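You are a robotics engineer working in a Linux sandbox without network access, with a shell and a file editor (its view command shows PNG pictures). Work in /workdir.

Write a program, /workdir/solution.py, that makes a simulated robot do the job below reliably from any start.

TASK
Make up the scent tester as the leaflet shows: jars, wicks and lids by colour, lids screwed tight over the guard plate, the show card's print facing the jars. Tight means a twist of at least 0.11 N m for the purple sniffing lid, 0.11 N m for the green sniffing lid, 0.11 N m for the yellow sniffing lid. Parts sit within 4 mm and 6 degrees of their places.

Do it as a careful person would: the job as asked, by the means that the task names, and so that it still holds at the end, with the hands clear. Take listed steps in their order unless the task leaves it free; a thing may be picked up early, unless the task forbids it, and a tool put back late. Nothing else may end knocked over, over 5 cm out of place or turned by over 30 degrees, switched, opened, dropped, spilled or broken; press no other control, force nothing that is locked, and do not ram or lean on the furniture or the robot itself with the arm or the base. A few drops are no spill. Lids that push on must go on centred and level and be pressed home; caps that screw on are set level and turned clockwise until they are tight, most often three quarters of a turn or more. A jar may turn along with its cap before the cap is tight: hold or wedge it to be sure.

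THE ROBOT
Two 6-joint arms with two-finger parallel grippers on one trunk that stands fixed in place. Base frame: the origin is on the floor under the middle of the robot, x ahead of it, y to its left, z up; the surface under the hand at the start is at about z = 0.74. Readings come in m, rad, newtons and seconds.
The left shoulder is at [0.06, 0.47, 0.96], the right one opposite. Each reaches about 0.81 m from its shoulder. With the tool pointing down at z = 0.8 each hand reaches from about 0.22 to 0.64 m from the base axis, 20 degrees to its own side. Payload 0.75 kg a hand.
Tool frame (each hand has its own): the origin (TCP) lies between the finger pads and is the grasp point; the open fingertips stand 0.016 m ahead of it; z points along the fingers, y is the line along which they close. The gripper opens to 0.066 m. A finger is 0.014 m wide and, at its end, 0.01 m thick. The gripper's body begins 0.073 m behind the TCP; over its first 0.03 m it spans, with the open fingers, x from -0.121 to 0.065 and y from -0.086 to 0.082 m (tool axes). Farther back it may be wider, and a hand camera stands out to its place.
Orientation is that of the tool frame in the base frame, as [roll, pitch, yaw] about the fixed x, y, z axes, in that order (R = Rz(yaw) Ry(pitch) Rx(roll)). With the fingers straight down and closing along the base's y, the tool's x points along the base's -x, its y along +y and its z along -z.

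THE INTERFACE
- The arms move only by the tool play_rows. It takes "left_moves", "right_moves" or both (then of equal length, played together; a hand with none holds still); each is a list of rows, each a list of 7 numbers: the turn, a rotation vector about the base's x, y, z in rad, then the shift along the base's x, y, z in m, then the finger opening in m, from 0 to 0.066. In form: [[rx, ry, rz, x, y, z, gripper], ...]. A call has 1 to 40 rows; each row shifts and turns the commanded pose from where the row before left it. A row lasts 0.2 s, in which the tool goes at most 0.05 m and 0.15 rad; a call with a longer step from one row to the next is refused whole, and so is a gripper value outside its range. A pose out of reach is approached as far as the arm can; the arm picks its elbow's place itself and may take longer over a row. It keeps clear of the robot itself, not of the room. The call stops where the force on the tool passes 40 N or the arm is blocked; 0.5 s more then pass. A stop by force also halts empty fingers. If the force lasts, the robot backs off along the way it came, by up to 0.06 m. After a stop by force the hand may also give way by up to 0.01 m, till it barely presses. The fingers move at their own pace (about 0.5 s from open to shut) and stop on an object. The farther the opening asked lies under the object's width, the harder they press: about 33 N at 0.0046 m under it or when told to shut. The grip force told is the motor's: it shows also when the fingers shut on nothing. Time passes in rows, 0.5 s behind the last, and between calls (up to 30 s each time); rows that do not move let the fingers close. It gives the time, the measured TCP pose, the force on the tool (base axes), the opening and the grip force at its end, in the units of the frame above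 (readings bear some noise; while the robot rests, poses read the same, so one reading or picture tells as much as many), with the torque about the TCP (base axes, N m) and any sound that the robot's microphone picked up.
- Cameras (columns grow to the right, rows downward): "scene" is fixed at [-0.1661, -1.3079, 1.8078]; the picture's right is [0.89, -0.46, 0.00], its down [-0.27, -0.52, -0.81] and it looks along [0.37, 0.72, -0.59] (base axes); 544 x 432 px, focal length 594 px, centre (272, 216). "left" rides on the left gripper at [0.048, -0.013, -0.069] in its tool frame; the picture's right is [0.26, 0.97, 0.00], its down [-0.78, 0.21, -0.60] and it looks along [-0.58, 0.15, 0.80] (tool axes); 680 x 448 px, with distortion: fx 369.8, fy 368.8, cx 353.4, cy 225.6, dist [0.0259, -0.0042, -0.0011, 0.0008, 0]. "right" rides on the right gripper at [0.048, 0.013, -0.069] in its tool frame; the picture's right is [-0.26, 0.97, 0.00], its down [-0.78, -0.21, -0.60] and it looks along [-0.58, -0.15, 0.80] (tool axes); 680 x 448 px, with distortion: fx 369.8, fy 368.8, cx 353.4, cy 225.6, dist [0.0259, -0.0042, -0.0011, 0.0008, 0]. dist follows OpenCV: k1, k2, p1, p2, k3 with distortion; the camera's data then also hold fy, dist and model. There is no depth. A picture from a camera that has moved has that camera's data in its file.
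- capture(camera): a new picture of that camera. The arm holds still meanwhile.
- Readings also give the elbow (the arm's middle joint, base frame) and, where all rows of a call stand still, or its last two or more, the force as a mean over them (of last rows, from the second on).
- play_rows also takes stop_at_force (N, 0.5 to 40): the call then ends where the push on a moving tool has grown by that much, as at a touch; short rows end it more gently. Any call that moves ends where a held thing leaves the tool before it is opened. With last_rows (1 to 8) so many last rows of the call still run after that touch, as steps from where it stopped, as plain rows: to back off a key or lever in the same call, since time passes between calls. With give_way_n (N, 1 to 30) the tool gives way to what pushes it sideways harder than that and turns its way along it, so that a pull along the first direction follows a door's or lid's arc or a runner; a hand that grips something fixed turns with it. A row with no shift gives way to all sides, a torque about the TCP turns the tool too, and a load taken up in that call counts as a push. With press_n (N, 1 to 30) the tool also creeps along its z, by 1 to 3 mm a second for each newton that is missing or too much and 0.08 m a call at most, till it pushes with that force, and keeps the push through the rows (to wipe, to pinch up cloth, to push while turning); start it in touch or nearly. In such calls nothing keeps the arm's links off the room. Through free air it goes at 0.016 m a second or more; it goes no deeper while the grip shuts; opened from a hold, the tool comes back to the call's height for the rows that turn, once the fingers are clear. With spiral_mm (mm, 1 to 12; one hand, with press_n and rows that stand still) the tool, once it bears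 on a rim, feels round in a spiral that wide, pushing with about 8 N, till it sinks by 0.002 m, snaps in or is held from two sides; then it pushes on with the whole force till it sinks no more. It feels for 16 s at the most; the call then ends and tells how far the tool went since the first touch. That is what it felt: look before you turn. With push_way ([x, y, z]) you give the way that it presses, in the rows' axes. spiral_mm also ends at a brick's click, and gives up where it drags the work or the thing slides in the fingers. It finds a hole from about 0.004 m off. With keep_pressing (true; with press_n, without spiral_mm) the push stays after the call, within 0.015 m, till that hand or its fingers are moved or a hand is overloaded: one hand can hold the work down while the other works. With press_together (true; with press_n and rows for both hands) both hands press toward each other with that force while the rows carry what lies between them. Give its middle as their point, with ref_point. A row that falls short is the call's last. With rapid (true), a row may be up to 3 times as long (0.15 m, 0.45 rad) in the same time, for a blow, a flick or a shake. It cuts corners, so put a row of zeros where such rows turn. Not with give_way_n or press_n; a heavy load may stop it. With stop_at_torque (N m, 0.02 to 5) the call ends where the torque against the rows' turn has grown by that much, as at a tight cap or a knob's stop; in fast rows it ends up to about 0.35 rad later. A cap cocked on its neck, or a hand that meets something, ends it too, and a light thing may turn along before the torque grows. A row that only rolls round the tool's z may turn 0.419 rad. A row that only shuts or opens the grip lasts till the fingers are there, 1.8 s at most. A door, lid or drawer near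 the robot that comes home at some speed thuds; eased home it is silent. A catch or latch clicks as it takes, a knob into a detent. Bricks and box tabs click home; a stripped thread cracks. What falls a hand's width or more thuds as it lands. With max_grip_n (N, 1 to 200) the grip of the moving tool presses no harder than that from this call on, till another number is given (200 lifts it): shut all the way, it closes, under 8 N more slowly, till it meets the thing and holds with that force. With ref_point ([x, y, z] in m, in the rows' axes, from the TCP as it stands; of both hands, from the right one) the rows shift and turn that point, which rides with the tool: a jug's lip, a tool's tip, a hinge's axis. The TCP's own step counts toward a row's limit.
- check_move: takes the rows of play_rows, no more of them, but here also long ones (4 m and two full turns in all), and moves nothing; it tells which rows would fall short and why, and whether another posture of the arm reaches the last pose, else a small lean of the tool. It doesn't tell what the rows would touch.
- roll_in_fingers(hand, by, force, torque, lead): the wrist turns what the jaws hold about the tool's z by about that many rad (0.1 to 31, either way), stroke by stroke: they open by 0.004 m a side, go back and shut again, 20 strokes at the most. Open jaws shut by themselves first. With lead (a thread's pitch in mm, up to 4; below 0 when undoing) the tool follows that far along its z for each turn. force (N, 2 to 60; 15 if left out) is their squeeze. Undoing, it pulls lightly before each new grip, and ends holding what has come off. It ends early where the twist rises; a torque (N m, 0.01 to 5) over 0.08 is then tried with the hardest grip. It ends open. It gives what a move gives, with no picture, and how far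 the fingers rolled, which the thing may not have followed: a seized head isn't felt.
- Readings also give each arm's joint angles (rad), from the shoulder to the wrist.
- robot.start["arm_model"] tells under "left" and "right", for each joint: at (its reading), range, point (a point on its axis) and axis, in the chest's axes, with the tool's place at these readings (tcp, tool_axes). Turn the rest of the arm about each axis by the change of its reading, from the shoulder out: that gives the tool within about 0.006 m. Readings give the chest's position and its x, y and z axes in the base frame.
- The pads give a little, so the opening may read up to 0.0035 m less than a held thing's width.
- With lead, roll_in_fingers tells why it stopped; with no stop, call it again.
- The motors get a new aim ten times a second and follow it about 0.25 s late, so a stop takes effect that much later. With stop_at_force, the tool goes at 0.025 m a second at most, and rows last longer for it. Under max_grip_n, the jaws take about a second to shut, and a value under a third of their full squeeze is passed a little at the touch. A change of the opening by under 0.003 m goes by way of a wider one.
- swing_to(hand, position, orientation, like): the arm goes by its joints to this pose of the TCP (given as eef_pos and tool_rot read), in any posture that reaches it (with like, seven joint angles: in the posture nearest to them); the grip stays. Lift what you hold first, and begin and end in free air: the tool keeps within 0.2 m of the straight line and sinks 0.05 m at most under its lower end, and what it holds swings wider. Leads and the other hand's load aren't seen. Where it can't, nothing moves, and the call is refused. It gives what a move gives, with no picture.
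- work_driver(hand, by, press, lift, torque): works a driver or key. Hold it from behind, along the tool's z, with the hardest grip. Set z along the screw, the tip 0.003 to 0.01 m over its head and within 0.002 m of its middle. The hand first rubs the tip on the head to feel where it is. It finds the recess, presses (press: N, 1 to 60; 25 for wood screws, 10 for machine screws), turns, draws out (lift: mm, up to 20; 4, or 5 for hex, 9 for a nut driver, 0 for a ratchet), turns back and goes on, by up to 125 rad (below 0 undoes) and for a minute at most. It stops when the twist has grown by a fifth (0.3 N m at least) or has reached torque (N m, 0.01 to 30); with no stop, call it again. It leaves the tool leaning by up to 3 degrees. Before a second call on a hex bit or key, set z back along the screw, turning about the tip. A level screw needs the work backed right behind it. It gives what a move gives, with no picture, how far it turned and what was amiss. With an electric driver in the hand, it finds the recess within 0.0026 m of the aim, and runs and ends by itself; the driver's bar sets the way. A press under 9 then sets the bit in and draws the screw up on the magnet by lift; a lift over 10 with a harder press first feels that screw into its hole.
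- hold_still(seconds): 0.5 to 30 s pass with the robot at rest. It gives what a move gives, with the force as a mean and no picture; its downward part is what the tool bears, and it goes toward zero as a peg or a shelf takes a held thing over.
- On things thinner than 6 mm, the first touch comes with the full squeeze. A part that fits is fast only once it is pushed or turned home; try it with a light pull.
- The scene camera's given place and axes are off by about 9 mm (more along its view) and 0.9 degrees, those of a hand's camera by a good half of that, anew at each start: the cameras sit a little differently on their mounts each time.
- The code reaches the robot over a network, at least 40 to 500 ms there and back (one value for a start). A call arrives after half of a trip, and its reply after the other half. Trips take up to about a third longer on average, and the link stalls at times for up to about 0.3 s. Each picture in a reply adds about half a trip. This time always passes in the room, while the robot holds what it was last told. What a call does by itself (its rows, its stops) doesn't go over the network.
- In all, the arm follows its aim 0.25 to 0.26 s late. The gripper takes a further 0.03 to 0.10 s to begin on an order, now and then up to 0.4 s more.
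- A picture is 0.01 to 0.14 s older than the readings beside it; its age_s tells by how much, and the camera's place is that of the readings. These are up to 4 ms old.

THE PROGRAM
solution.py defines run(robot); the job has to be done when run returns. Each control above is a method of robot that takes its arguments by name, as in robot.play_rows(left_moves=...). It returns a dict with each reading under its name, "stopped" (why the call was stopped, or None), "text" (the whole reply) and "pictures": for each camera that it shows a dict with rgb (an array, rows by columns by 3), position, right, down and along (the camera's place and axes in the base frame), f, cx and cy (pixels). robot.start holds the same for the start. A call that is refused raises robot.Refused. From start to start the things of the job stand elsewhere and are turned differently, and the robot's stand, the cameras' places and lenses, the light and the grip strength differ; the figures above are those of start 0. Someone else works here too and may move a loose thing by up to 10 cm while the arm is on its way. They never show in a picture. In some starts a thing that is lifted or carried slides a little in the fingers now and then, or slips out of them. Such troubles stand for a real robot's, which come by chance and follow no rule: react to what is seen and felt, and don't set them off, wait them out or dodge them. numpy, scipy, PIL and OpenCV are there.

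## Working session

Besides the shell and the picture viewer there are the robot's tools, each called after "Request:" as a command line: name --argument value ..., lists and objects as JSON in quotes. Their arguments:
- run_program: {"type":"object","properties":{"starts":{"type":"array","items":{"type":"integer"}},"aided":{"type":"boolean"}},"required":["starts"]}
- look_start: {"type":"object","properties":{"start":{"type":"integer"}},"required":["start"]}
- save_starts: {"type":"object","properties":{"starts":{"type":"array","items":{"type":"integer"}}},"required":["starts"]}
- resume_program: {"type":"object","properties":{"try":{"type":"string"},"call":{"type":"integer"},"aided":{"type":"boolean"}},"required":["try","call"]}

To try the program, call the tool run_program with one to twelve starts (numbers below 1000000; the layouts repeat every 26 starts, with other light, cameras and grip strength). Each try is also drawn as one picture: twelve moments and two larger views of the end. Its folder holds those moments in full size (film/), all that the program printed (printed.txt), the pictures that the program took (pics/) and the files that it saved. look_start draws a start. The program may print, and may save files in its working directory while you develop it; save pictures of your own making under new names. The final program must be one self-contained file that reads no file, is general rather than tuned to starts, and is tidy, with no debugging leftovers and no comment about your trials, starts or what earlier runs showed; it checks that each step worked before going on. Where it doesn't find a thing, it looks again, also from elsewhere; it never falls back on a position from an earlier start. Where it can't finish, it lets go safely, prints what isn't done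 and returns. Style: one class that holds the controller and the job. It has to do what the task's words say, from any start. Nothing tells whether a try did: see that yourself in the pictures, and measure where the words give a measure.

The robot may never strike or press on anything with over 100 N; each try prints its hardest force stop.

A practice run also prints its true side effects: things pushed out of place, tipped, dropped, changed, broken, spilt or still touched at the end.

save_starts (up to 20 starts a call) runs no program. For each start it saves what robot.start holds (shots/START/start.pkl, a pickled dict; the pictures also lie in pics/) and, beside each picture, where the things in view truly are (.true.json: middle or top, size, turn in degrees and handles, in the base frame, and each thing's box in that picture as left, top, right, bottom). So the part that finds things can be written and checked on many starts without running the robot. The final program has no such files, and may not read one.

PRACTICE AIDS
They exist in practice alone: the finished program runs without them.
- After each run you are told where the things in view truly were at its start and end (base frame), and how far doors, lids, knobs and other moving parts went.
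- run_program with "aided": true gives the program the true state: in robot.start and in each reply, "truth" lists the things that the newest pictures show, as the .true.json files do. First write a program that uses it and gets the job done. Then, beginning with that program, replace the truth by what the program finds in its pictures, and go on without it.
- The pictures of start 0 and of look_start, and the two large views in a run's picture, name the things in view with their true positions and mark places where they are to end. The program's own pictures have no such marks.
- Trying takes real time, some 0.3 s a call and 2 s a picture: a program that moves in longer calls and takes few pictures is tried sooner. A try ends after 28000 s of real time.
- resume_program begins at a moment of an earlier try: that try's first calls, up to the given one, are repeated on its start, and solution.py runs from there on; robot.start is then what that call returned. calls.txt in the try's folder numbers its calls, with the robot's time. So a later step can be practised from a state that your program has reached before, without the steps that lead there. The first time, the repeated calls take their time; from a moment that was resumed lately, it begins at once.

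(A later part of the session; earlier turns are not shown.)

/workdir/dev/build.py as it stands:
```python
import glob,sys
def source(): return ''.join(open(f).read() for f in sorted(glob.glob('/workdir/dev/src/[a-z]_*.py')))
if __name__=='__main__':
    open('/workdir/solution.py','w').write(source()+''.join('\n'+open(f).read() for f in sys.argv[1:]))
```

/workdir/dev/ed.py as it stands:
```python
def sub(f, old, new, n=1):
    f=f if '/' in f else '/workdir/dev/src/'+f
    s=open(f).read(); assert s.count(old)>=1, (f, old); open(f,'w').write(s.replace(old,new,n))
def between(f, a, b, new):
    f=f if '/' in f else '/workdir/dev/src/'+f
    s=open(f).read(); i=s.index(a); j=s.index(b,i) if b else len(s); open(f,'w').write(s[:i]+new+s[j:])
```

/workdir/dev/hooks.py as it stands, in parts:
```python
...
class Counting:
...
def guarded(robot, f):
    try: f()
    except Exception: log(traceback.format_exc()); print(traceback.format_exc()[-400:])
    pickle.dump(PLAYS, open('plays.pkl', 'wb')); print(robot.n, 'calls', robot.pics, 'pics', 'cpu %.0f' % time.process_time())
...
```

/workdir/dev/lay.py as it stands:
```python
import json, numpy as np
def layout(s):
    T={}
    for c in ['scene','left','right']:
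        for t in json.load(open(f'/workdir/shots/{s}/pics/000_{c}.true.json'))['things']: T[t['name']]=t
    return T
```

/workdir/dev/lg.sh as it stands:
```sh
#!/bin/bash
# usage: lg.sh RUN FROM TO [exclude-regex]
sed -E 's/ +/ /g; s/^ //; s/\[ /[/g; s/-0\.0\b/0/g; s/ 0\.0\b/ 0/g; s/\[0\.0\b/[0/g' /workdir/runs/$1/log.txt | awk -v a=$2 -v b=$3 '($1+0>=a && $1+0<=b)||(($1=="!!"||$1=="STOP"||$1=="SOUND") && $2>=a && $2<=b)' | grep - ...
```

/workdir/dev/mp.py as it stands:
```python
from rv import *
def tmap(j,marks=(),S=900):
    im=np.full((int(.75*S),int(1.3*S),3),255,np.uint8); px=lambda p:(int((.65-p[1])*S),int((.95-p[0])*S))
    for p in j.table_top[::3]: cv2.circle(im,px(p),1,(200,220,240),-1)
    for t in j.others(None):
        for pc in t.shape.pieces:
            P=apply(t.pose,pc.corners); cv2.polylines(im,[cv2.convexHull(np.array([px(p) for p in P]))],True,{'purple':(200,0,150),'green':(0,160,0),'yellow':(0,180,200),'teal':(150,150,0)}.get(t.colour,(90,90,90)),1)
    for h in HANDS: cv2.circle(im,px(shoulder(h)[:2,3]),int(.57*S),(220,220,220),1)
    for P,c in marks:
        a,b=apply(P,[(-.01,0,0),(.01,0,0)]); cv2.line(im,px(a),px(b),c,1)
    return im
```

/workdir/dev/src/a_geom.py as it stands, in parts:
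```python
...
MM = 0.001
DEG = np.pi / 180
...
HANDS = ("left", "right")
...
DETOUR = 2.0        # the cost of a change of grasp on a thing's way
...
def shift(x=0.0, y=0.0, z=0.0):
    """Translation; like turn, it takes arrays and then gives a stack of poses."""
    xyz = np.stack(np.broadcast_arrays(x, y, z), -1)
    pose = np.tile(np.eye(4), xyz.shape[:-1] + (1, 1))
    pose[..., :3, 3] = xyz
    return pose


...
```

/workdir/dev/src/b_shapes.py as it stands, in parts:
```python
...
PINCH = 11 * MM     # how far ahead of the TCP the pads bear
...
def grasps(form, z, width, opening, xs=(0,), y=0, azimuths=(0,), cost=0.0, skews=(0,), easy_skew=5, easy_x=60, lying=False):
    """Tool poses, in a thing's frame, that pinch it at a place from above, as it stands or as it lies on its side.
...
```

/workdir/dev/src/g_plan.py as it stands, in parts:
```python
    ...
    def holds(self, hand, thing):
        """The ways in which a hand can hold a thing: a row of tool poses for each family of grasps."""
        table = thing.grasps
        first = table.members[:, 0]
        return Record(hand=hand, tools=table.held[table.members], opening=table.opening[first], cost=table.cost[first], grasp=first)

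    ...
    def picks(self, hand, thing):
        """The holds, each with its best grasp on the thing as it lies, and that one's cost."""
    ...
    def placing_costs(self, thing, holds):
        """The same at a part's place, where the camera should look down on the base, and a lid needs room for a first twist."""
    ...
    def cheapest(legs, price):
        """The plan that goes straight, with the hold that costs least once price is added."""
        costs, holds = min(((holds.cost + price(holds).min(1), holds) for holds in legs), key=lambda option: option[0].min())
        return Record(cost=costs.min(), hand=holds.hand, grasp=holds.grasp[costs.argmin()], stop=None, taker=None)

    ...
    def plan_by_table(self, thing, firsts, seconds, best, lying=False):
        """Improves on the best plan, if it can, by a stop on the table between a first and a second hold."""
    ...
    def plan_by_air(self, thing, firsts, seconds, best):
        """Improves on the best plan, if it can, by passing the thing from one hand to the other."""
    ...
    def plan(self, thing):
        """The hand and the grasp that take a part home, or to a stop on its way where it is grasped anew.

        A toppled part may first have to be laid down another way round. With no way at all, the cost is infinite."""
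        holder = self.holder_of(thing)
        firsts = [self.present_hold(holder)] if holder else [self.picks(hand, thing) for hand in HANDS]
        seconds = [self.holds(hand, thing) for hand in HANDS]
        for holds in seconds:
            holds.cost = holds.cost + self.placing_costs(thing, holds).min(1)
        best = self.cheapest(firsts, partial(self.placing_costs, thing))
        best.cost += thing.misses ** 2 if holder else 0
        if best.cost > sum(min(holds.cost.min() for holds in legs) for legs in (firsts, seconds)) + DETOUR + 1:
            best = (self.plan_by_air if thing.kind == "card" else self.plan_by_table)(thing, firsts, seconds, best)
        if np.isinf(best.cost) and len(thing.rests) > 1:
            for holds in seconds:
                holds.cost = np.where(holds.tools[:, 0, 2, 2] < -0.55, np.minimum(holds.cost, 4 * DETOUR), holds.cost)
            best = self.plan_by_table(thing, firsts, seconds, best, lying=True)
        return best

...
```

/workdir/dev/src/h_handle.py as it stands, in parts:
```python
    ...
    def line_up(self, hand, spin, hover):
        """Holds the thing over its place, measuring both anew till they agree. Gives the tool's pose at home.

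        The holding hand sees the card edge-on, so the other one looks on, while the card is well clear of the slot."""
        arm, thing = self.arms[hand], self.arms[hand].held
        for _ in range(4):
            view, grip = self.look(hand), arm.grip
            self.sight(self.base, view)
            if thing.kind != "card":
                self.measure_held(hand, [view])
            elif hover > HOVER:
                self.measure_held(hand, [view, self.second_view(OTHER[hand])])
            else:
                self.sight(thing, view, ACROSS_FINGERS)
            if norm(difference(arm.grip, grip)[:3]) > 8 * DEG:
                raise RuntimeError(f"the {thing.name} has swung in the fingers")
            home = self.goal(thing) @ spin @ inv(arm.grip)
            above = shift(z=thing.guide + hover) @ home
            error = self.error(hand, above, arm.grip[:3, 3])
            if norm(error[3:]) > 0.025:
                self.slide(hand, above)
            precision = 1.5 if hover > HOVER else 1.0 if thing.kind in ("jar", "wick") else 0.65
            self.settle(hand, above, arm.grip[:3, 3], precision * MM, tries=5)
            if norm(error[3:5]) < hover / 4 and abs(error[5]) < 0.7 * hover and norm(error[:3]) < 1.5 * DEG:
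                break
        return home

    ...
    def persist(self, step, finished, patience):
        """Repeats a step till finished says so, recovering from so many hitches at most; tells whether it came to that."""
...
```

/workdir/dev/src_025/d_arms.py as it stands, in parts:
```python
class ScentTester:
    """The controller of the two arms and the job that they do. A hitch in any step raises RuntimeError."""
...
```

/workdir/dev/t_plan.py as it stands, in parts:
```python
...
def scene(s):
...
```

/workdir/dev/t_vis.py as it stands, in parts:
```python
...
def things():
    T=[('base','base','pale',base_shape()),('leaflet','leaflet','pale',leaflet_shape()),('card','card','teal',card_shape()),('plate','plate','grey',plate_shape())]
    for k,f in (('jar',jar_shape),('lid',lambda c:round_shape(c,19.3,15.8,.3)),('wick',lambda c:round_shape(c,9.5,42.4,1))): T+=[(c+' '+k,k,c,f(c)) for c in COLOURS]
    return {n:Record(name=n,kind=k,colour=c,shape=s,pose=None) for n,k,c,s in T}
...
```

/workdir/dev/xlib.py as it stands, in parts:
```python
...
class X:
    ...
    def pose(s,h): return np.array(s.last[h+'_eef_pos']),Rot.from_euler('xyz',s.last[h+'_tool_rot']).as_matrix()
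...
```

```bash
cd /workdir/dev; (python3 t_plan.py 0 1 2 3 4 5 6 7 8 9 10 11 12 > /tmp/p1.txt &  python3 t_plan.py 13 14 15 16 17 18 19 20 21 22 23 24 25 > /tmp/p2.txt; wait); cat /tmp/p1.txt /tmp/p2.txt; cat t_pl3.py; cat t8.py | head -30
```

```text
0 pj:L38(4) gj:R30(3) yj:L7>R0(1) pw:L23(2) gw:L52(6) yw:L7>R7(1) pp:R7ns>R7(1) pl:R7(1)@R7/29 gl:R7(1)@R0/51 yl:R0(1)@R0/51 cc:R7(1) 22s
1 pj:L15(2) gj:L0(1) yj:L7(1) pw:L7(1) gw:L7(1) yw:L7(1) pp:L30(3) pl:R30(3)@L0/51 gl:R15(2)@L0/51 yl:R7(1)@R0/51 cc:R38(3) 5s
2 pj:L0(1) gj:L7(1) yj:L23(2) pw:L-7(1) gw:L7(1) yw:L15(2) pp:L15ns>L7(1) pl:R30(3)@L0/51 gl:R15(2)@L0/51 yl:R7(1)@R7/31 cc:R45(4) 12s
3 pj:L30(3) gj:L23(3) yj:L23(2) pw:L30(3) gw:L38(4) yw:L23(2) pp:R7ns>R0(1) pl:R0(1)@R0/51 gl:R15(1)@R0/51 yl:R15(1)@R15/17 cc:R0s(2) 14s
4 pj:L30n(5) gj:L23(3) yj:L38(4) pw:L30(3) gw:L23(2) yw:L7(2) pp:L23ns>L15(1) pl:R0(1)@R0/51 gl:R7(1)@R7/31 yl:R23(2)@L7/25 cc:R52s~23(22) 18s
5 pj:L52n(9) gj:R45(5) yj:L30(3) pw:L15>R15(2) gw:L38(4) yw:L23(2) pp:R15ns>R7(1) pl:R23(2)@R23/18 gl:R15(1)@R0/48 yl:R0(1)@R0/51 cc:R7s(7) 18s
6 pj:L23(2) gj:R23(2) yj:L7>R0(1) pw:L15(2) gw:L30(3) yw:L7>R7(1) pp:L15ns>R7(1) pl:R15(1)@R15/23 gl:R15(1)@R0/51 yl:R0(1)@R0/51 cc:R15(1) 31s
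7 pj:L30(3) gj:L15(2) yj:L0(1) pw:L30(3) gw:L15(2) yw:L7(1) pp:L7ns>L15(1) pl:R7(1)@R7/29 gl:R7(1)@R7/29 yl:R7(1)@L0/51 cc:R7(1) 15s
8 pj:L38(5) gj:L23(3) yj:L7>R23(2) pw:L30(3) gw:L23(2) yw:L0>R15(2) pp:R15ns>R0(1) pl:R15(1)@L15/27 gl:R7(1)@R0/51 yl:R0(1)@R0/51 cc:R30s(4) 24s
9 pj:L30n(4) gj:R15(2) yj:L7>R7(1) pw:L15(2) gw:L30(3) yw:R38(4) pp:L30ns>R0(1) pl:R7(1)@R0/51 gl:R7(1)@R0/51 yl:R0(1)@R0/51 cc:R15s(3) 18s
10 pj:L30(3) gj:L15(2) yj:L15(2) pw:L23(3) gw:L15(2) yw:L7(1) pp:R15ns>R15(1) pl:R0(1)@R0/51 gl:R15(1)@R0/51 yl:R15(1)@L15/25 cc:R-7(1) 14s
11 pj:L30(3) gj:L23(2) yj:L7>R15(2) pw:L23(2) gw:L45(5) yw:L7>R15(2) pp:R23(5) pl:R7(1)@L0/51 gl:R7(1)@R0/51 yl:R0(1)@R0/51 cc:R30(2) 16s
12 pj:L23(2) gj:L23(2) yj:L7>R0(1) pw:L7(2) gw:L15(2) yw:L30(3) pp:L30ns>R7(1) pl:R23(2)@L7/31 gl:R15(1)@R15/23 yl:R0(1)@R0/51 cc:R30(2) 19s
13 pj:L30(3) gj:L15(2) yj:L30(4) pw:L7(1) gw:L15(2) yw:L30(3) pp:L23ns>L15(1) pl:R23(2)@L0/51 gl:R15(1)@R15/24 yl:R0(1)@R0/51 cc:R30(2) 11s
14 pj:R30n(4) gj:R7(1) yj:L23>R7(1) pw:R23(2) gw:L23>R7(1) yw:L38(4) pp:R7ns>R7(1) pl:R0(1)@R0/51 gl:R7(1)@R0/51 yl:R7(1)@R0/51 cc:R0s(1) 22s
15 pj:L15(2) gj:L0(1) yj:L0(1) pw:L7(2) gw:L30(3) yw:L7(1) pp:L23(2) pl:R30(3)@L0/51 gl:R23(2)@L0/51 yl:R7(1)@L0/51 cc:R30(2) 5s
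16 pj:L15>R23(2) gj:R23(2) yj:L15(2) pw:L0>R7(2) gw:L23(3) yw:L7(2) pp:R7ns>R0(1) pl:R7(1)@R7/25 gl:R7(1)@R0/51 yl:R0(1)@R0/51 cc:R0(1) 29s
17 pj:L45n(7) gj:L23(3) yj:L0>R15(2) pw:L15(2) gw:L23(2) yw:L7>R15(2) pp:L-30ns>R23(2) pl:R0(1)@R0/51 gl:R7(1)@R0/51 yl:R15(1)@R15/19 cc:R-30~38(11) 26s
18 pj:L23>R0(1) gj:R7(2) yj:L23(3) pw:L7>R7(1) gw:L30(3) yw:L15(2) pp:R15ns>R0(1) pl:R0(1)@R0/51 gl:R15(1)@R0/51 yl:R15(2)@R15/19 cc:R0(1) 26s
19 pj:R7(2) gj:L-22(2) yj:L7(2) pw:L30(3) gw:L38(4) yw:L7(1) pp:R-15ns>R0(1) pl:R0(1)@R0/51 gl:R15(1)@R0/51 yl:R7(1)@L0/51 cc:R0(1) 15s
20 pj:L23(2) gj:L30n(4) yj:L15>R0(1) pw:L15(2) gw:L30(3) yw:R7(1) pp:R-7ns>R0(1) pl:R15(1)@R15/23 gl:R7(1)@R0/51 yl:R0(1)@R0/51 cc:R15(1) 22s
21 pj:L15(2) gj:L15(2) yj:L30(4) pw:L7(1) gw:L23(2) yw:L23(3) pp:R7ns>L15(1) pl:R30(3)@L0/51 gl:R23(2)@L15/19 yl:R7(1)@R0/51 cc:R30(2) 11s
22 pj:L45(5) gj:R15(2) yj:R15(2) pw:L38(3) gw:L45(5) yw:R30(3) pp:R-30ns>R7(1) pl:R-7(1)@R0/51 gl:R0(1)@R0/51 yl:R0(1)@R0/51 cc:R0(1) 14s
23 pj:L7(2) gj:L15(2) yj:L30n(4) pw:L7(1) gw:L30(3) yw:L30(3) pp:R38ns>R23(2) pl:R15(1)@L0/51 gl:R7(1)@R0/51 yl:R0(1)@R0/51 cc:R15(1) 13s
24 pj:L38(4) gj:R23(2) yj:L7>R0(1) pw:L23(2) gw:L38(4) yw:L0>R7(1) pp:R15ns>R7(1) pl:R7(1)@R15/27 gl:R0(1)@R0/51 yl:R0(1)@R0/51 cc:R15(1) 25s
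25 pj:L45n(8) gj:L30(3) yj:L30>R7(2) pw:L15(2) gw:L30(3) yw:R30(3) pp:R38(4) pl:R0(1)@R0/51 gl:R7(1)@R0/51 yl:R0(1)@R0/51 cc:R-30s~38(13) 16s
from t_plan import *
import glob
C=[pickle.load(open(sorted(glob.glob(d+'/ck_*.pkl'))[1],'rb'))['arms'] for d in sorted(glob.glob('/workdir/runs/025_*'))]
for s in map(int,sys.argv[1:]):
    out=[]
    for c in C[:8]:
        j=scene(s)
        for h in HANDS:
            for k in ('mount','offsets','root'): setattr(j.arms[h],k,c[h][k])
        for th in j.parts[:6]: th.pose=j.base.pose@th.home
        try: out.append('%.1f'%j.plan(j.things['plate']).cost)
        except RuntimeError: out.append('FAIL')
    print(s,*out,flush=True)
from mp import *
import os
R='028_start8'; tag=sorted(f for f in os.listdir('/workdir/runs/'+R) if f.startswith('ck_') and int(f[3:7])<=378)[-1][3:7]
j=ck(R,tag); t=j.things['plate']; P,cr=j.free_places(t); p=j.plan(t); print(p.cost,p.hand,p.stop[:2,3],heading(p.stop)/DEG)
im=tmap(j,[(x,(0,0,255)) for x in P]+[(p.stop@np.diag([9.5,1,1,1]),(255,0,0))]); cv2.imwrite('/tmp/o.png',im)
for h in HANDS:
    q=j.picks(h,t); k=np.argsort(q.cost)[:8]; print(h,[(round(q.cost[i],1),round(np.arcsin(-t.grasps.held[q.grasp[i]][2,0])/DEG),((t.grasps.held[q.grasp[i]]@shift(z=PINCH))[:2,3]/MM).round().tolist()) for i in k if np.isfinite(q.cost[i])])
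t0=time.time(); j.plan(t); print(time.time()-t0,len(P))
F=[j.picks(h,t) for h in HANDS]; S=[j.holds(h,t) for h in HANDS]
for h in S: h.cost=h.cost+j.placing_costs(t,h).min(1)
t0=time.time(); b=j.plan_by_air(t,F,S,Record(cost=np.inf)); print(b.cost,time.time()-t0)
if np.isfinite(b.cost):
  for g in (b.grasp,b.taker): print(round(np.arcsin(-t.grasps.held[g][2,0])/DEG),((t.grasps.held[g]@shift(z=PINCH))[:2,3]/MM).round())
```

```bash
cd /workdir/dev; python3 - <<'E'
from ed import *
sub('g_plan.py','''            best = (self.plan_by_air if thing.kind == "card" else self.plan_by_table)(thing, firsts, seconds, best)
''','''            if thing.kind != "card":
                best = self.plan_by_table(thing, firsts, seconds, best)
            if thing.kind == "card" or thing.kind == "plate" and best.cost > 8 * DETOUR:
                best = self.plan_by_air(thing, firsts, seconds, best)
''')
E
cat > air.py <<'E'
_pbt = ScentTester.plan_by_table
ScentTester.plan_by_table = lambda s, t, f, se, best, **k: best if t.kind == 'plate' else _pbt(s, t, f, se, best, **k)
def run(robot):
    robot = Counting(robot); s = ScentTester(robot)
    def go():
        ready = s.persist(s.calibrate, lambda: s.calibrated, 3)
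        for part in s.parts[:7]:
            ready = s.persist(partial(s.advance, part), partial(s.is_done, part), 6); print(part.name, ready)
            if not ready: break
    guarded(robot, go)
E
cat > t_air.py <<'E'
from t_plan import *
for s in map(int,sys.argv[1:]):
    j=scene(s)
    for th in j.parts[:6]: th.pose=j.base.pose@th.home
    t=j.things['plate']; t0=time.time()
    F=[j.picks(h,t) for h in HANDS]; S=[j.holds(h,t) for h in HANDS]
    for h in S: h.cost=h.cost+j.placing_costs(t,h).min(1)
    d=j.cheapest(F,partial(j.placing_costs,t)).cost
    b=j.plan_by_air(t,F,S,Record(cost=np.inf)); tb=j.plan_by_table(t,F,S,Record(cost=np.inf))
    print(s,'direct %.1f table %.1f air %.1f'%(d,tb.cost,b.cost),[(round(np.arcsin(-t.grasps.held[g][2,0])/DEG),((t.grasps.held[g]@shift(z=PINCH))[:2,3]/MM).round().tolist()) for g in ((b.grasp,b.taker) if np.isfinite(b.cost) else ())],'%.0fs'%(time.time()-t0),flush=True)
E
(python3 t_air.py 0 1 2 3 4 5 6 7 8 9 10 11 12 > /tmp/p1.txt &  python3 t_air.py 13 14 15 16 17 18 19 20 21 22 23 24 25 > /tmp/p2.txt; wait); cat /tmp/p1.txt /tmp/p2.txt
```

```text
0 direct inf table 5.7 air 11.8 [(7, [-66.0, -20.0]), (52, [-45.0, 0.0])] 8s
1 direct 2.8 table 5.5 air 7.6 [(38, [-45.0, 0.0]), (-30, [45.0, 0.0])] 7s
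2 direct inf table 7.1 air 9.1 [(-30, [66.0, 20.0]), (30, [-45.0, 0.0])] 8s
3 direct inf table 6.8 air inf [] 6s
4 direct inf table 7.6 air 8.6 [(-30, [-66.0, -20.0]), (30, [-45.0, 0.0])] 7s
5 direct inf table 8.4 air inf [] 4s
6 direct inf table 7.4 air 8.8 [(-30, [-66.0, -20.0]), (30, [-45.0, 0.0])] 7s
7 direct inf table 6.8 air 14.0 [(30, [66.0, -20.0]), (-30, [45.0, 0.0])] 7s
8 direct inf table 10.1 air 9.7 [(-15, [-66.0, 20.0]), (-30, [45.0, 0.0])] 7s
9 direct inf table 8.8 air 9.2 [(-30, [66.0, 20.0]), (30, [-45.0, 0.0])] 6s
10 direct inf table 7.8 air 9.1 [(-15, [-66.0, 20.0]), (-30, [45.0, 0.0])] 10s
11 direct 5.0 table 6.9 air 13.1 [(23, [66.0, -20.0]), (-30, [45.0, 0.0])] 5s
12 direct inf table 10.1 air 11.1 [(-30, [-66.0, -20.0]), (30, [-45.0, 0.0])] 5s
13 direct inf table 7.9 air 9.0 [(-30, [-66.0, -20.0]), (30, [-45.0, 0.0])] 6s
14 direct inf table 6.7 air inf [] 7s
15 direct 2.3 table 5.0 air 7.5 [(38, [45.0, -0.0]), (-30, [45.0, 0.0])] 8s
16 direct inf table 7.3 air 8.8 [(30, [66.0, -20.0]), (-30, [45.0, 0.0])] 8s
17 direct inf table 9.7 air 9.1 [(-30, [-66.0, -20.0]), (30, [-45.0, 0.0])] 6s
18 direct inf table 7.7 air 12.5 [(23, [66.0, -20.0]), (-30, [45.0, 0.0])] 5s
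19 direct inf table 6.6 air 8.9 [(-7, [66.0, -20.0]), (-30, [45.0, 0.0])] 7s
20 direct inf table 5.7 air 9.0 [(-7, [-66.0, 20.0]), (-30, [45.0, 0.0])] 6s
21 direct inf table 8.1 air 14.9 [(0, [66.0, -20.0]), (-30, [45.0, 0.0])] 6s
22 direct inf table 9.7 air 11.8 [(45, [-66.0, -20.0]), (30, [-45.0, 0.0])] 7s
23 direct inf table 9.9 air inf [] 8s
24 direct inf table 5.7 air inf [] 6s
25 direct 4.1 table 6.5 air 9.4 [(-15, [66.0, -20.0]), (-30, [45.0, 0.0])] 7s
```

```bash
cd /workdir/dev; python3 build.py hooks.py air.py
```

```text
(no output)
```

Request:
run_program --starts '[8,9,17,4]' --aided true

```text
start 8: the program ran to its end; ended at 558 s after 272 calls; force stops 0; side effects: none; picture: runs/029_start8/film.png
truly, at the start (base frame, m): tester base middle [0.465, -0.058, 0.754], turned -72.0 degrees; purple scent jar middle [0.667, 0.096, 0.77], turned -46.0 degrees; purple scent wick middle [0.659, 0.157, 0.762], turned 37.0 degrees; green scent jar middle [0.437, 0.14, 0.77], turned -36.0 degrees; green scent wick middle [0.568, 0.209, 0.762], turned -90.0 degrees; yellow scent jar middle [0.551, 0.137, 0.77], turned -74.0 degrees; yellow scent wick middle [0.43, 0.256, 0.762], turned 84.0 degrees; guard plate middle [0.654, -0.056, 0.747], turned 74.0 degrees; teal show card middle [0.638, -0.276, 0.801], turned -79.0 degrees; purple sniffing lid middle [0.539, -0.339, 0.748], turned -72.0 degrees; green sniffing lid middle [0.51, -0.251, 0.748], turned -175.0 degrees; yellow sniffing lid middle [0.441, -0.295, 0.748], turned 105.0 degrees; long carton tray middle [0.437, 0.75, 0.753], turned -90.0 degrees; small right-foot purple rabbit slipper middle [0.438, 0.508, 0.768], turned 85.0 degrees; small left-foot grey bear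 slipper middle [0.437, 0.411, 0.773], turned -88.0 degrees
truly, at the end (base frame, m): tester base middle [0.465, -0.058, 0.754], turned -72.0 degrees; purple scent jar middle [0.435, 0.002, 0.782], turned -71.0 degrees; purple scent wick middle [0.434, 0.002, 0.788], turned 36.0 degrees; green scent jar middle [0.455, -0.061, 0.782], turned 18.0 degrees; green scent wick middle [0.455, -0.061, 0.788], turned -149.0 degrees; guard plate middle [0.455, -0.061, 0.792], turned 108.0 degrees; teal show card middle [0.638, -0.276, 0.801], turned -79.0 degrees; purple sniffing lid middle [0.539, -0.339, 0.748], turned -72.0 degrees; green sniffing lid middle [0.51, -0.251, 0.748], turned -175.0 degrees; yellow sniffing lid middle [0.441, -0.295, 0.748], turned 105.0 degrees; card holder middle [0.639, -0.275, 0.752], turned -79.0 degrees; small left-foot grey bear slipper middle [0.437, 0.411, 0.773], turned -88.0 degrees; deep shelf board middle [0.446, -0.688, 0.753], turned -90.0 degrees; tester leaflet middle [0.835, -0.17, 0.873], turned -94.0 degrees; purple size ticket middle [0.591, 0.405, 0.767], turned -90.0 degrees
purple jar True
green jar True
yellow jar True
purple wick True
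green wick True
yellow wick True
plate True
272 calls 80 pics cpu 89

start 9: the program ran to its end; ended at 652 s after 300 calls; force stops 0; side effects: none; picture: runs/029_start9/film.png
truly, at the start (base frame, m): tester base middle [0.463, -0.105, 0.754], turned -87.0 degrees; purple scent jar middle [0.657, 0.143, 0.77], turned 114.0 degrees; purple scent wick middle [0.447, 0.181, 0.762], turned -66.0 degrees; green scent jar middle [0.391, 0.062, 0.77], turned -133.0 degrees; green scent wick middle [0.538, 0.133, 0.762], turned 50.0 degrees; yellow scent jar middle [0.478, 0.072, 0.77], turned -104.0 degrees; yellow scent wick middle [0.333, 0.186, 0.762], turned 117.0 degrees; guard plate middle [0.626, -0.019, 0.747], turned 100.0 degrees; teal show card middle [0.626, -0.229, 0.801], turned -77.0 degrees; purple sniffing lid middle [0.428, -0.255, 0.748], turned 22.0 degrees; green sniffing lid middle [0.509, -0.322, 0.748], turned -39.0 degrees; yellow sniffing lid middle [0.352, -0.172, 0.748], turned -100.0 degrees; card holder middle [0.627, -0.229, 0.752], turned -77.0 degrees
truly, at the end (base frame, m): tester base middle [0.463, -0.105, 0.754], turned -87.0 degrees; purple scent jar middle [0.45, -0.041, 0.782], turned 93.0 degrees; purple scent wick middle [0.449, -0.04, 0.788], turned -120.0 degrees; green scent jar middle [0.454, -0.106, 0.782], turned -177.0 degrees; green scent wick middle [0.454, -0.106, 0.788], turned -2.0 degrees; yellow scent jar middle [0.457, -0.171, 0.782], turned 93.0 degrees; yellow scent wick middle [0.456, -0.172, 0.788], turned 146.0 degrees; guard plate middle [0.455, -0.105, 0.792], turned 93.0 degrees; teal show card middle [0.626, -0.229, 0.801], turned -77.0 degrees; purple sniffing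 lid middle [0.428, -0.255, 0.748], turned 22.0 degrees; green sniffing lid middle [0.509, -0.322, 0.748], turned -39.0 degrees; yellow sniffing lid middle [0.352, -0.172, 0.748], turned -100.0 degrees; card holder middle [0.627, -0.229, 0.752], turned -77.0 degrees; small left-foot grey bear slipper middle [0.387, 0.411, 0.773], turned -88.0 degrees; small right-foot purple rabbit slipper middle [0.387, 0.508, 0.768], turned 85.0 degrees; tester leaflet middle [0.818, -0.023, 0.873], turned -85.0 degrees
purple jar True
green jar True
Hitch: the yellow jar has slipped from the fingers.
yellow jar True
purple wick True
green wick True
yellow wick True
plate True
300 calls 86 pics cpu 99

start 17: the program ran to its end; ended at 596 s after 324 calls; force stops 0; side effects: none; picture: runs/029_start17/film.png
truly, at the start (base frame, m): tester base middle [0.454, -0.048, 0.754], turned 3.0 degrees; purple scent jar middle [0.722, 0.148, 0.77], turned 27.0 degrees; purple scent wick middle [0.387, 0.225, 0.762], turned 100.0 degrees; green scent jar middle [0.473, 0.075, 0.77], turned 125.0 degrees; green scent wick middle [0.642, 0.192, 0.762], turned -117.0 degrees; yellow scent jar middle [0.446, 0.164, 0.77], turned -8.0 degrees; yellow scent wick middle [0.532, 0.177, 0.762], turned 78.0 degrees; guard plate middle [0.617, -0.012, 0.747], turned -87.0 degrees; teal show card middle [0.618, -0.23, 0.801], turned -88.0 degrees; purple sniffing lid middle [0.387, -0.295, 0.748], turned -1.0 degrees; green sniffing lid middle [0.511, -0.241, 0.748], turned 50.0 degrees; yellow sniffing lid middle [0.355, -0.224, 0.748], turned 14.0 degrees; card holder middle [0.619, -0.23, 0.752], turned -88.0 degrees; small left-foot grey bear slipper middle [0.387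, 0.461, 0.773], turned -88.0 degrees
truly, at the end (base frame, m): tester base middle [0.454, -0.048, 0.754], turned 3.0 degrees; purple scent jar middle [0.389, -0.062, 0.782], turned 3.0 degrees; purple scent wick middle [0.389, -0.063, 0.788], turned 138.0 degrees; green scent jar middle [0.454, -0.059, 0.782], turned -177.0 degrees; green scent wick middle [0.453, -0.059, 0.788], turned -152.0 degrees; yellow scent jar middle [0.52, -0.055, 0.782], turned -177.0 degrees; yellow scent wick middle [0.519, -0.057, 0.788], turned 39.0 degrees; guard plate middle [0.454, -0.058, 0.792], turned -177.0 degrees; teal show card middle [0.618, -0.23, 0.801], turned -88.0 degrees; purple sniffing lid middle [0.387, -0.295, 0.748], turned -1.0 degrees; green sniffing lid middle [0.511, -0.241, 0.748], turned 50.0 degrees; yellow sniffing lid middle [0.355, -0.224, 0.748], turned 14.0 degrees; card holder middle [0.619, -0.23, 0.752], turned -88.0 degrees; small left-foot grey bear slipper middle [0.387, 0.461, 0.773], turned -88.0 degrees; small right-foot purple rabbit slipper middle [0.388, 0.558, 0.768], turned 85.0 degrees; tester leaflet middle [0.776, -0.111, 0.873], turned -87.0 degrees
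purple jar True
green jar True
yellow jar True
purple wick True
green wick True
yellow wick True
Hitch: the plate has slipped from the fingers.
Hitch: the left arm was stopped: stopped in row 1 (left hand): the held thing left the tool; the commanded pose is now the measured one.
plate True
324 calls 91 pics cpu 97

start 4: the program ran to its end; ended at 529 s after 271 calls; force stops 0; side effects: none; picture: runs/029_start4/film.png
truly, at the start (base frame, m): tester base middle [0.448, -0.035, 0.754], turned 85.0 degrees; purple scent jar middle [0.659, 0.216, 0.77], turned 54.0 degrees; purple scent wick middle [0.591, 0.175, 0.762], turned -137.0 degrees; green scent jar middle [0.373, 0.125, 0.77], turned 0.0 degrees; green scent wick middle [0.501, 0.243, 0.762], turned 113.0 degrees; yellow scent jar middle [0.666, 0.12, 0.77], turned -14.0 degrees; yellow scent wick middle [0.336, 0.189, 0.762], turned -122.0 degrees; guard plate middle [0.59, -0.008, 0.747], turned -86.0 degrees; teal show card middle [0.659, -0.226, 0.801], turned -89.0 degrees; purple sniffing lid middle [0.368, -0.308, 0.748], turned 87.0 degrees; green sniffing lid middle [0.367, -0.196, 0.748], turned 128.0 degrees; yellow sniffing lid middle [0.525, -0.238, 0.748], turned -63.0 degrees; small left-foot grey bear slipper middle [0.387, 0.461, 0.773], turned -88.0 degrees; card holder middle [0.66, -0.226, 0.752], turned -89.0 degrees; purple size ticket middle [0.541, 0.455, 0.767], turned -90.0 degrees; ticket holder middle [0.595, 0.455, 0.75], turned -90.0 degrees
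truly, at the end (base frame, m): tester base middle [0.448, -0.035, 0.754], turned 85.0 degrees; purple scent jar middle [0.452, -0.101, 0.782], turned -5.0 degrees; purple scent wick middle [0.452, -0.1, 0.788], turned 175.0 degrees; green scent jar middle [0.458, -0.036, 0.782], turned -95.0 degrees; green scent wick middle [0.458, -0.036, 0.788], turned 60.0 degrees; yellow scent jar middle [0.463, 0.03, 0.782], turned -95.0 degrees; yellow scent wick middle [0.464, 0.029, 0.788], turned -126.0 degrees; guard plate middle [0.458, -0.035, 0.792], turned -95.0 degrees; teal show card middle [0.659, -0.226, 0.801], turned -89.0 degrees; purple sniffing lid middle [0.368, -0.308, 0.748], turned 87.0 degrees; green sniffing lid middle [0.367, -0.196, 0.748], turned 128.0 degrees; yellow sniffing lid middle [0.525, -0.238, 0.748], turned -63.0 degrees; card holder middle [0.66, -0.226, 0.752], turned -89.0 degrees; small left-foot grey bear slipper middle [0.387, 0.461, 0.773], turned -88.0 degrees; small right-foot purple rabbit slipper middle [0.387, 0.558, 0.768], turned 85.0 degrees; tester leaflet middle [0.819, -0.02, 0.873], turned -90.0 degrees
Hitch: the purple jar isn't where it was.
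Hitch: no way was found to take the purple jar to its place.
purple jar True
green jar True
yellow jar True
purple wick True
green wick True
yellow wick True
plate True
271 calls 80 pics cpu 89
```

```bash
cd /workdir/dev; grep -n "plate" /workdir/runs/029_start17/log.txt | head -5; ./lg.sh 029_start17 225 330 'XXX' | cut -c1-140 | head -90; echo; ./lg.sh 029_start4 30 70 'see_base|solve' | head -50
```

```text
60:  54 p24   121.9 locate plate 0.9876998769987699 [619.12 -11.13 738.83] 93 up 1.0
296: 248 p70   466.6 plan ======== plate left cost 9.2 air tilt -30 w 8 sq False
299: 251 p71   476.3 sight plate share 0.74 met 90 n1 r[ -0.0   0.1   0.1] t[   0.8    0.2   -0.2]
302: 254 p72   479.6 sight plate share 0.72 met 56 n1 r[ -0.0   0.0  -0.2] t[  -0.2   -0.8   -0.5]
306:!! 260 p72 play the plate has slipped from the fingers [plate 0.72/78]
225 p66 sight yellow wick share 0.98 met 55 n1 r[0 0.1 0] t[-0.1 0.4 0.6]
226 p66 slide r[0.1 0.1 0.2] t[1.0 1.8 0.7] Fz 3
229 p66 settle r[-0.2 0.2 -0.1] t[0.1 1.8 0.9]
230 p66 fingers 0 -> 17.6 32.7N
231 p66 slide r[0.2 -0.2 0] t[0 1.1 1.3] Fz -5
232 p67 measure_held yellow wick share 1.00 met 36 n1 r[0 1.4 0] t[-1.4 -0.2 -0.5]
232 p67 advance CK yellow wick done False cpu 81
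232 p67 plan ======== yellow wick right cost 2.2 direct held
233 p67 travel right r[0.2 -0.2 -0.3] t[1.3 -2.4 0.3] q[0.72 0.85 0.87 0.05 1.16 -0.17]
234 p68 sight base share 0.94 met 72 n1 r[0 0.1 0] t[-0.7 0.2 -0.1]
234 p68 measure_held yellow wick share 1.00 met 34 n2 r[-0.3 0.3 0.1] t[-0.3 -0.2 0.3]
237 p68 settle r[0.3 -0.3 0.1] t[0.7 -0.7 0.4]
238 p69 sight base share 1.00 met 74 n1 r[0 0 0] t[0.2 0.1 0.1]
238 p69 measure_held yellow wick share 1.00 met 34 n2 r[0.2 -0.4 0] t[0.2 0.1 -0.2]
240 p69 settle r[0.1 0.1 0.4] t[-0.2 0.7 1.5]
241 p69 slide r[-0.3 0.1 -0.1] t[0.2 -0.7 -2.3] Fz 2
241 p69 sink yellow wick to -6 True n=0 (-0.2 1.0 -3.6)
242 p69 slide r[-0.2 0.1 0.2] t[0.4 0.5 -0.5] Fz 3
242 p69 sink yellow wick to -10 True n=0 (-0.3 -0.4 -9.5)
243 p69 slide r[-0.2 0.2 0.3] t[0.1 0.6 -1.9] Fz 4
243 p69 sink yellow wick to -29 True n=0 (0.0 -0.4 -27.1)
243 p69 lower yellow wick True -0.1
245 p69 fingers 33.6 -> 33.3 0.1N
247 p69 fingers 66.0 -> 65.7 0.0N
248 p70 sight base share 0.97 met 94 n1 r[0 0.1 0] t[-0.2 -0.1 -0.3]
248 p70 advance CK yellow wick done True cpu 82
248 p70 plan ======== plate left cost 9.2 air tilt -30 w 8 sq False
249 p70 travel right r[0 0.5 0.3] t[-0.3 1.5 0] q[0.23 -0.54 2.21 0.02 1.48 0.20]
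250 p70 travel left r[0.2 0.2 -0.1] t[1.9 -0.1 1.7] q[0.55 0.96 0.98 0.49 0.73 1.92]
251 p71 sight plate share 0.74 met 90 n1 r[0 0.1 0.1] t[0.8 0.2 -0.2]
252 p71 slide r[0 0 0] t[1.3 -1.1 0.1] Fz 3
253 p71 settle r[0.2 0.2 0.1] t[0.3 -0.2 -0.7]
254 p72 sight plate share 0.72 met 56 n1 r[0 0 -0.2] t[-0.2 -0.8 -0.5]
255 p72 slide r[0 0.1 -0.1] t[2.0 1.1 -1.4] Fz 4
258 p72 settle r[0 0.7 -0.2] t[-1.5 -0.8 -2.6]
259 p72 fingers 0 -> 7.2 33.4N
!! 260 play the plate has slipped from the fingers [plate 0.72/78]
STOP 261 in row 1 (left hand): the held thing left the tool; the commanded pose is now the measured one
262 p72 anchor left True [0.56 -1.07 2.70 -0.49 -5.76 0.51]
!! 262 play the left arm was stopped: stopped in row 1 (left hand): the held thing left the tool; the commanded pose is now the measured one
264 p72 fingers 16.1 -> 16.0 0.1N
266 p72 fingers 66.0 -> 65.5 0.2N
266 p72 recover ok
267 p72 travel left r[-0.1 0.1 0] t[1.4 0.6 0.5] q[1.01 0.30 1.37 0.00 1.39 0.49]
269 p73 travel left r[-0.1 0 -0.2] t[-1.3 1.3 0.9] q[0.69 0.13 1.52 0.11 1.58 0.67]
271 p74 travel left r[0 0 0.1] t[0.5 0.3 -0.4] q[0.63 0.48 1.11 0.08 1.41 -0.10]
273 p75 travel left r[0.1 -0.2 0] t[0.4 -0.8 0.2] q[0.73 0.66 0.80 -0.09 1.64 1.29]
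275 p76 travel left r[0.2 0.1 -0.1] t[-2.8 1.4 -2.2] q[0.23 -0.53 2.19 0.06 1.49 0.31]
276 p76 travel right r[0.2 -0.1 -0.1] t[1.2 0.5 4.4] q[0.91 0.07 1.68 -0.02 1.30 0.28]
278 p77 travel right r[-0.1 -0.2 -0.1] t[-1.1 -0.4 0.4] q[0.53 -0.02 1.71 0.06 1.56 0.39]
280 p78 travel right r[0.1 -0.1 -0.2] t[0.1 -0.5 3.9] q[0.50 0.31 1.38 0.06 1.32 -0.35]
282 p79 travel right r[0 -0.4 0.2] t[-1.9 1.4 1.4] q[0.62 0.45 1.16 -0.12 1.48 1.09]
283 p80 locate plate 0.9834152334152334 [624.04 -7.65 739.03] 95 up 1.0
283 p80 advance CK plate done False cpu 91
283 p80 plan ======== plate left cost 9.2 air tilt -30 w 8 sq False
284 p80 travel right r[0 0.5 -0.2] t[-1.9 0.3 -3.7] q[0.24 -0.54 2.19 0.02 1.49 0.19]
285 p80 travel left r[-0.2 -0.2 0.1] t[2.9 -1.2 -0.8] q[0.54 0.96 0.98 0.47 0.74 1.95]
286 p81 sight plate share 0.75 met 91 n1 r[-0.1 0.1 0] t[0.9 0.1 -0.4]
287 p81 slide r[0.3 0.1 -0.1] t[0.9 0.4 -0.1] Fz 3
287 p81 settle r[0.3 0.1 -0.1] t[1.0 0.2 -1.1]
288 p82 sight plate share 0.73 met 55 n1 r[0 0 -0.1] t[0.2 -0.7 -0.2]
289 p82 slide r[-0.1 0.2 -0.1] t[0.7 -1.8 -1.2] Fz 5
292 p82 settle r[-0.1 0.4 0] t[-1.7 -0.1 -3.4]
293 p82 fingers 0 -> 7.3 32.7N
294 p82 slide r[-0.4 -0.8 0] t[2.5 -2.2 5.9] Fz -6
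295 p83 measure_held plate share 0.80 met 40 n1 r[-0.9 -2.1 0.8] t[-1.0 -0.8 1.3]
295 p83 advance CK plate done False cpu 92
295 p83 plan ======== plate left cost 4.3 air held
296 p83 travel left r[0.2 0.4 0.3] t[1.3 -0.1 3.1] q[0.50 0.63 1.43 0.67 1.16 1.36]
297 p83 travel right r[0.2 0.1 -0.3] t[-0.7 -1.4 2.0] q[1.15 0.36 1.48 -0.39 0.97 -0.08]
299 p85 measure_held plate share 0.82 met 41 n15 r[0.2 -0.5 -0.5] t[0.1 0 0.2]
299 p85 sight plate share 0.81 met 207 n16 r[0.6 -0.5 -0.1] t[-0.4 0.4 0.4]
300 p85 travel right r[0.5 0 -0.2] t[0.3 0.4 0] q[0.95 0.55 1.40 0.09 0.66 -0.19]
301 p86 sight plate share 0.74 met 147 n1 r[0.4 -0.5 0.2] t[1.3 1.7 -1.6]
302 p86 slide r[0.2 0 0.4] t[-0.4 0.2 1.2] Fz 1
302 p86 settle r[0.2 0 0.4] t[-0.3 0.5 0.3]
303 p87 sight plate share 0.78 met 169 n1 r[0.2 0.1 -0.1] t[0.3 -0.2 0.7]
304 p87 slide r[0.1 -0.2 0.2] t[0.4 -0.1 1.0] Fz 2
304 p87 settle r[0.1 -0.2 0.2] t[0.5 0.2 0]
305 p87 fingers 0 -> 48.7 33.1N
307 p87 fingers 16.3 -> 16.2 0.0N
309 p87 fingers 66.0 -> 65.7 0.1N
310 p87 travel left r[0.1 -0.3 -0.1] t[0.6 -1.6 0.3] q[0.22 -0.54 2.20 0.06 1.49 0.29]
311 p88 measure_held plate share 0.81 met 213 n1 r[2.5 0.4 -1.7] t[0.2 0 0.2]
311 p88 advance CK plate done False cpu 96
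311 p88 plan ======== plate right cost 0.4 direct held
312 p88 travel right r[-0.4 -0.3 0.1] t[0.7 -0.3 1.0] q[0.98 0.59 1.54 -0.59 0.73 1.32]
313 p89 sight base share 1.00 met 39 n1 r[0 0.1 -0.2] t[-0.1 -0.5 -0.1]
313 p89 measure_held plate share 0.83 met 218 n2 r[0.6 0 -0.3] t[0.1 0.1 0.1]
315 p89 settle r[0 -0.5 -0.1] t[0.3 0.1 0.7]

31 p13 travel right r[-0.2 0.2 -0.2] t[1.0 0.9 1.1] q[0.77 0.04 2.26 0.75 0.33 -0.28]
33 p14 travel right r[-0.1 -0.2 -0.1] t[1.8 0.9 0.3] q[1.10 0.71 0.88 -0.51 1.67 -1.00]
35 p15 travel right r[0.3 0.2 0.1] t[-0.7 2.0 -0.8] q[0.53 0.92 0.69 0.62 1.72 0.60]
36 p16 calibrate CK purple jar done False cpu 13
37 p16 travel right r[-0.2 -0.1 0] t[-1.0 -2.1 1.1] q[0.23 -0.53 2.21 0.03 1.48 0.24]
38 p16 travel left r[-0.1 -0.3 -0.3] t[-0.1 0.5 0] q[1.02 0.36 1.29 -0.00 1.36 0.44]
40 p17 travel left r[0.1 0 0] t[-0.5 0.3 -1.6] q[0.70 0.18 1.49 0.10 1.51 0.60]
42 p18 travel left r[-0.1 0.1 0.1] t[-0.4 0 1.6] q[0.66 0.54 1.03 0.06 1.38 -0.14]
44 p19 travel left r[0.2 -0.3 0.1] t[0.8 0 1.3] q[0.72 0.72 0.72 -0.09 1.61 1.21]
46 p20 travel left r[0.2 0.1 0.2] t[0.6 -3.3 -1.0] q[0.22 -0.55 2.22 0.05 1.44 0.22]
47 p20 travel right r[0.2 -0.1 0] t[1.5 1.1 0] q[0.90 0.07 1.67 -0.02 1.32 0.32]
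49 p21 travel right r[-0.2 -0.3 0.3] t[0.9 1.0 -1.1] q[0.51 -0.03 1.71 0.07 1.57 0.43]
51 p22 travel right r[0 -0.1 0.2] t[-0.9 1.5 -0.4] q[0.48 0.31 1.37 0.07 1.34 -0.31]
53 p23 travel right r[-0.1 -0.1 -0.1] t[0.4 -0.2 1.5] q[0.61 0.43 1.18 -0.11 1.48 1.13]
54 p24 locate card 0.7976331360946746 [667.52 -219.44 746.03] -88 up 1.0
54 p24 locate purple jar 0.8861209964412812 [655.78 223.48 739.70] 54 up 1.0
54 p24 locate green jar 0.9036144578313253 [371.29 129.27 740.08] 0 up 1.0
54 p24 locate yellow jar 0.881578947368421 [663.77 126.81 739.62] -14 up 1.0
54 p24 locate purple lid 0.67 [370.85 -303.78 739.91] 0 up 1.0
54 p24 locate green lid 0.8827586206896552 [367.24 -192.11 739.97] -16 up 1.0
54 p24 locate yellow lid 0.8964285714285715 [525.03 -233.02 739.97] 10 up 1.0
54 p24 locate purple wick 1.0 [588.87 181.82 739.92] 16 up 1.0
54 p24 locate green wick 1.0 [497.68 248.21 740.12] -10 up 1.0
54 p24 locate yellow wick 0.8214285714285714 [333.66 193.15 740.00] -29 up 1.0
54 p24 locate plate 0.9916603487490523 [589.00 -1.68 738.60] 94 up 1.0
54 p24 advance CK purple jar done False cpu 52
54 p24 plan ======== purple jar left cost 4.4 direct tilt 30 w 29 sq True
55 p24 travel right r[-0.1 0.3 -0.1] t[0.8 -0.9 -0.7] q[0.23 -0.55 2.21 0.02 1.49 0.24]
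56 p24 travel left r[0 -0.1 -0.3] t[1.8 0.3 3.9] q[0.46 0.77 1.19 -0.23 0.67 0.53]
57 p25 locate purple jar 0.967032967032967 [723.83 279.35 739.69] 50 up 1.0
!! 57 sight the purple jar isn't where it was [purple jar 0.04/108][purple jar 0.97/91]
59 p25 fingers 66.0 -> 66.0 0.0N
61 p25 fingers 66.0 -> 66.0 0.0N
61 p25 recover ok
61 p25 plan ======== purple jar left cost inf direct tilt 60 w 40 sq False
!! 61 advance no way was found to take the purple jar to its place [purple jar 0.04/108][purple jar 0.97/91]
63 p25 fingers 66.0 -> 66.0 0.1N
65 p25 fingers 66.0 -> 66.0 0.1N
65 p25 recover ok
66 p25 travel left r[0.2 0.3 0.2] t[-1.3 2.0 -0.5] q[1.02 0.36 1.29 -0.01 1.35 0.43]
68 p26 travel left r[0.2 0.2 -0.1] t[-1.6 1.1 -0.4] q[0.70 0.18 1.49 0.10 1.51 0.60]
70 p27 travel left r[-0.4 -0.1 -0.2] t[0.3 -3.0 1.2] q[0.66 0.53 1.04 0.06 1.38 -0.13]
```

```bash
cd /workdir/dev; python3 build.py hooks.py
```

```text
(no output)
```

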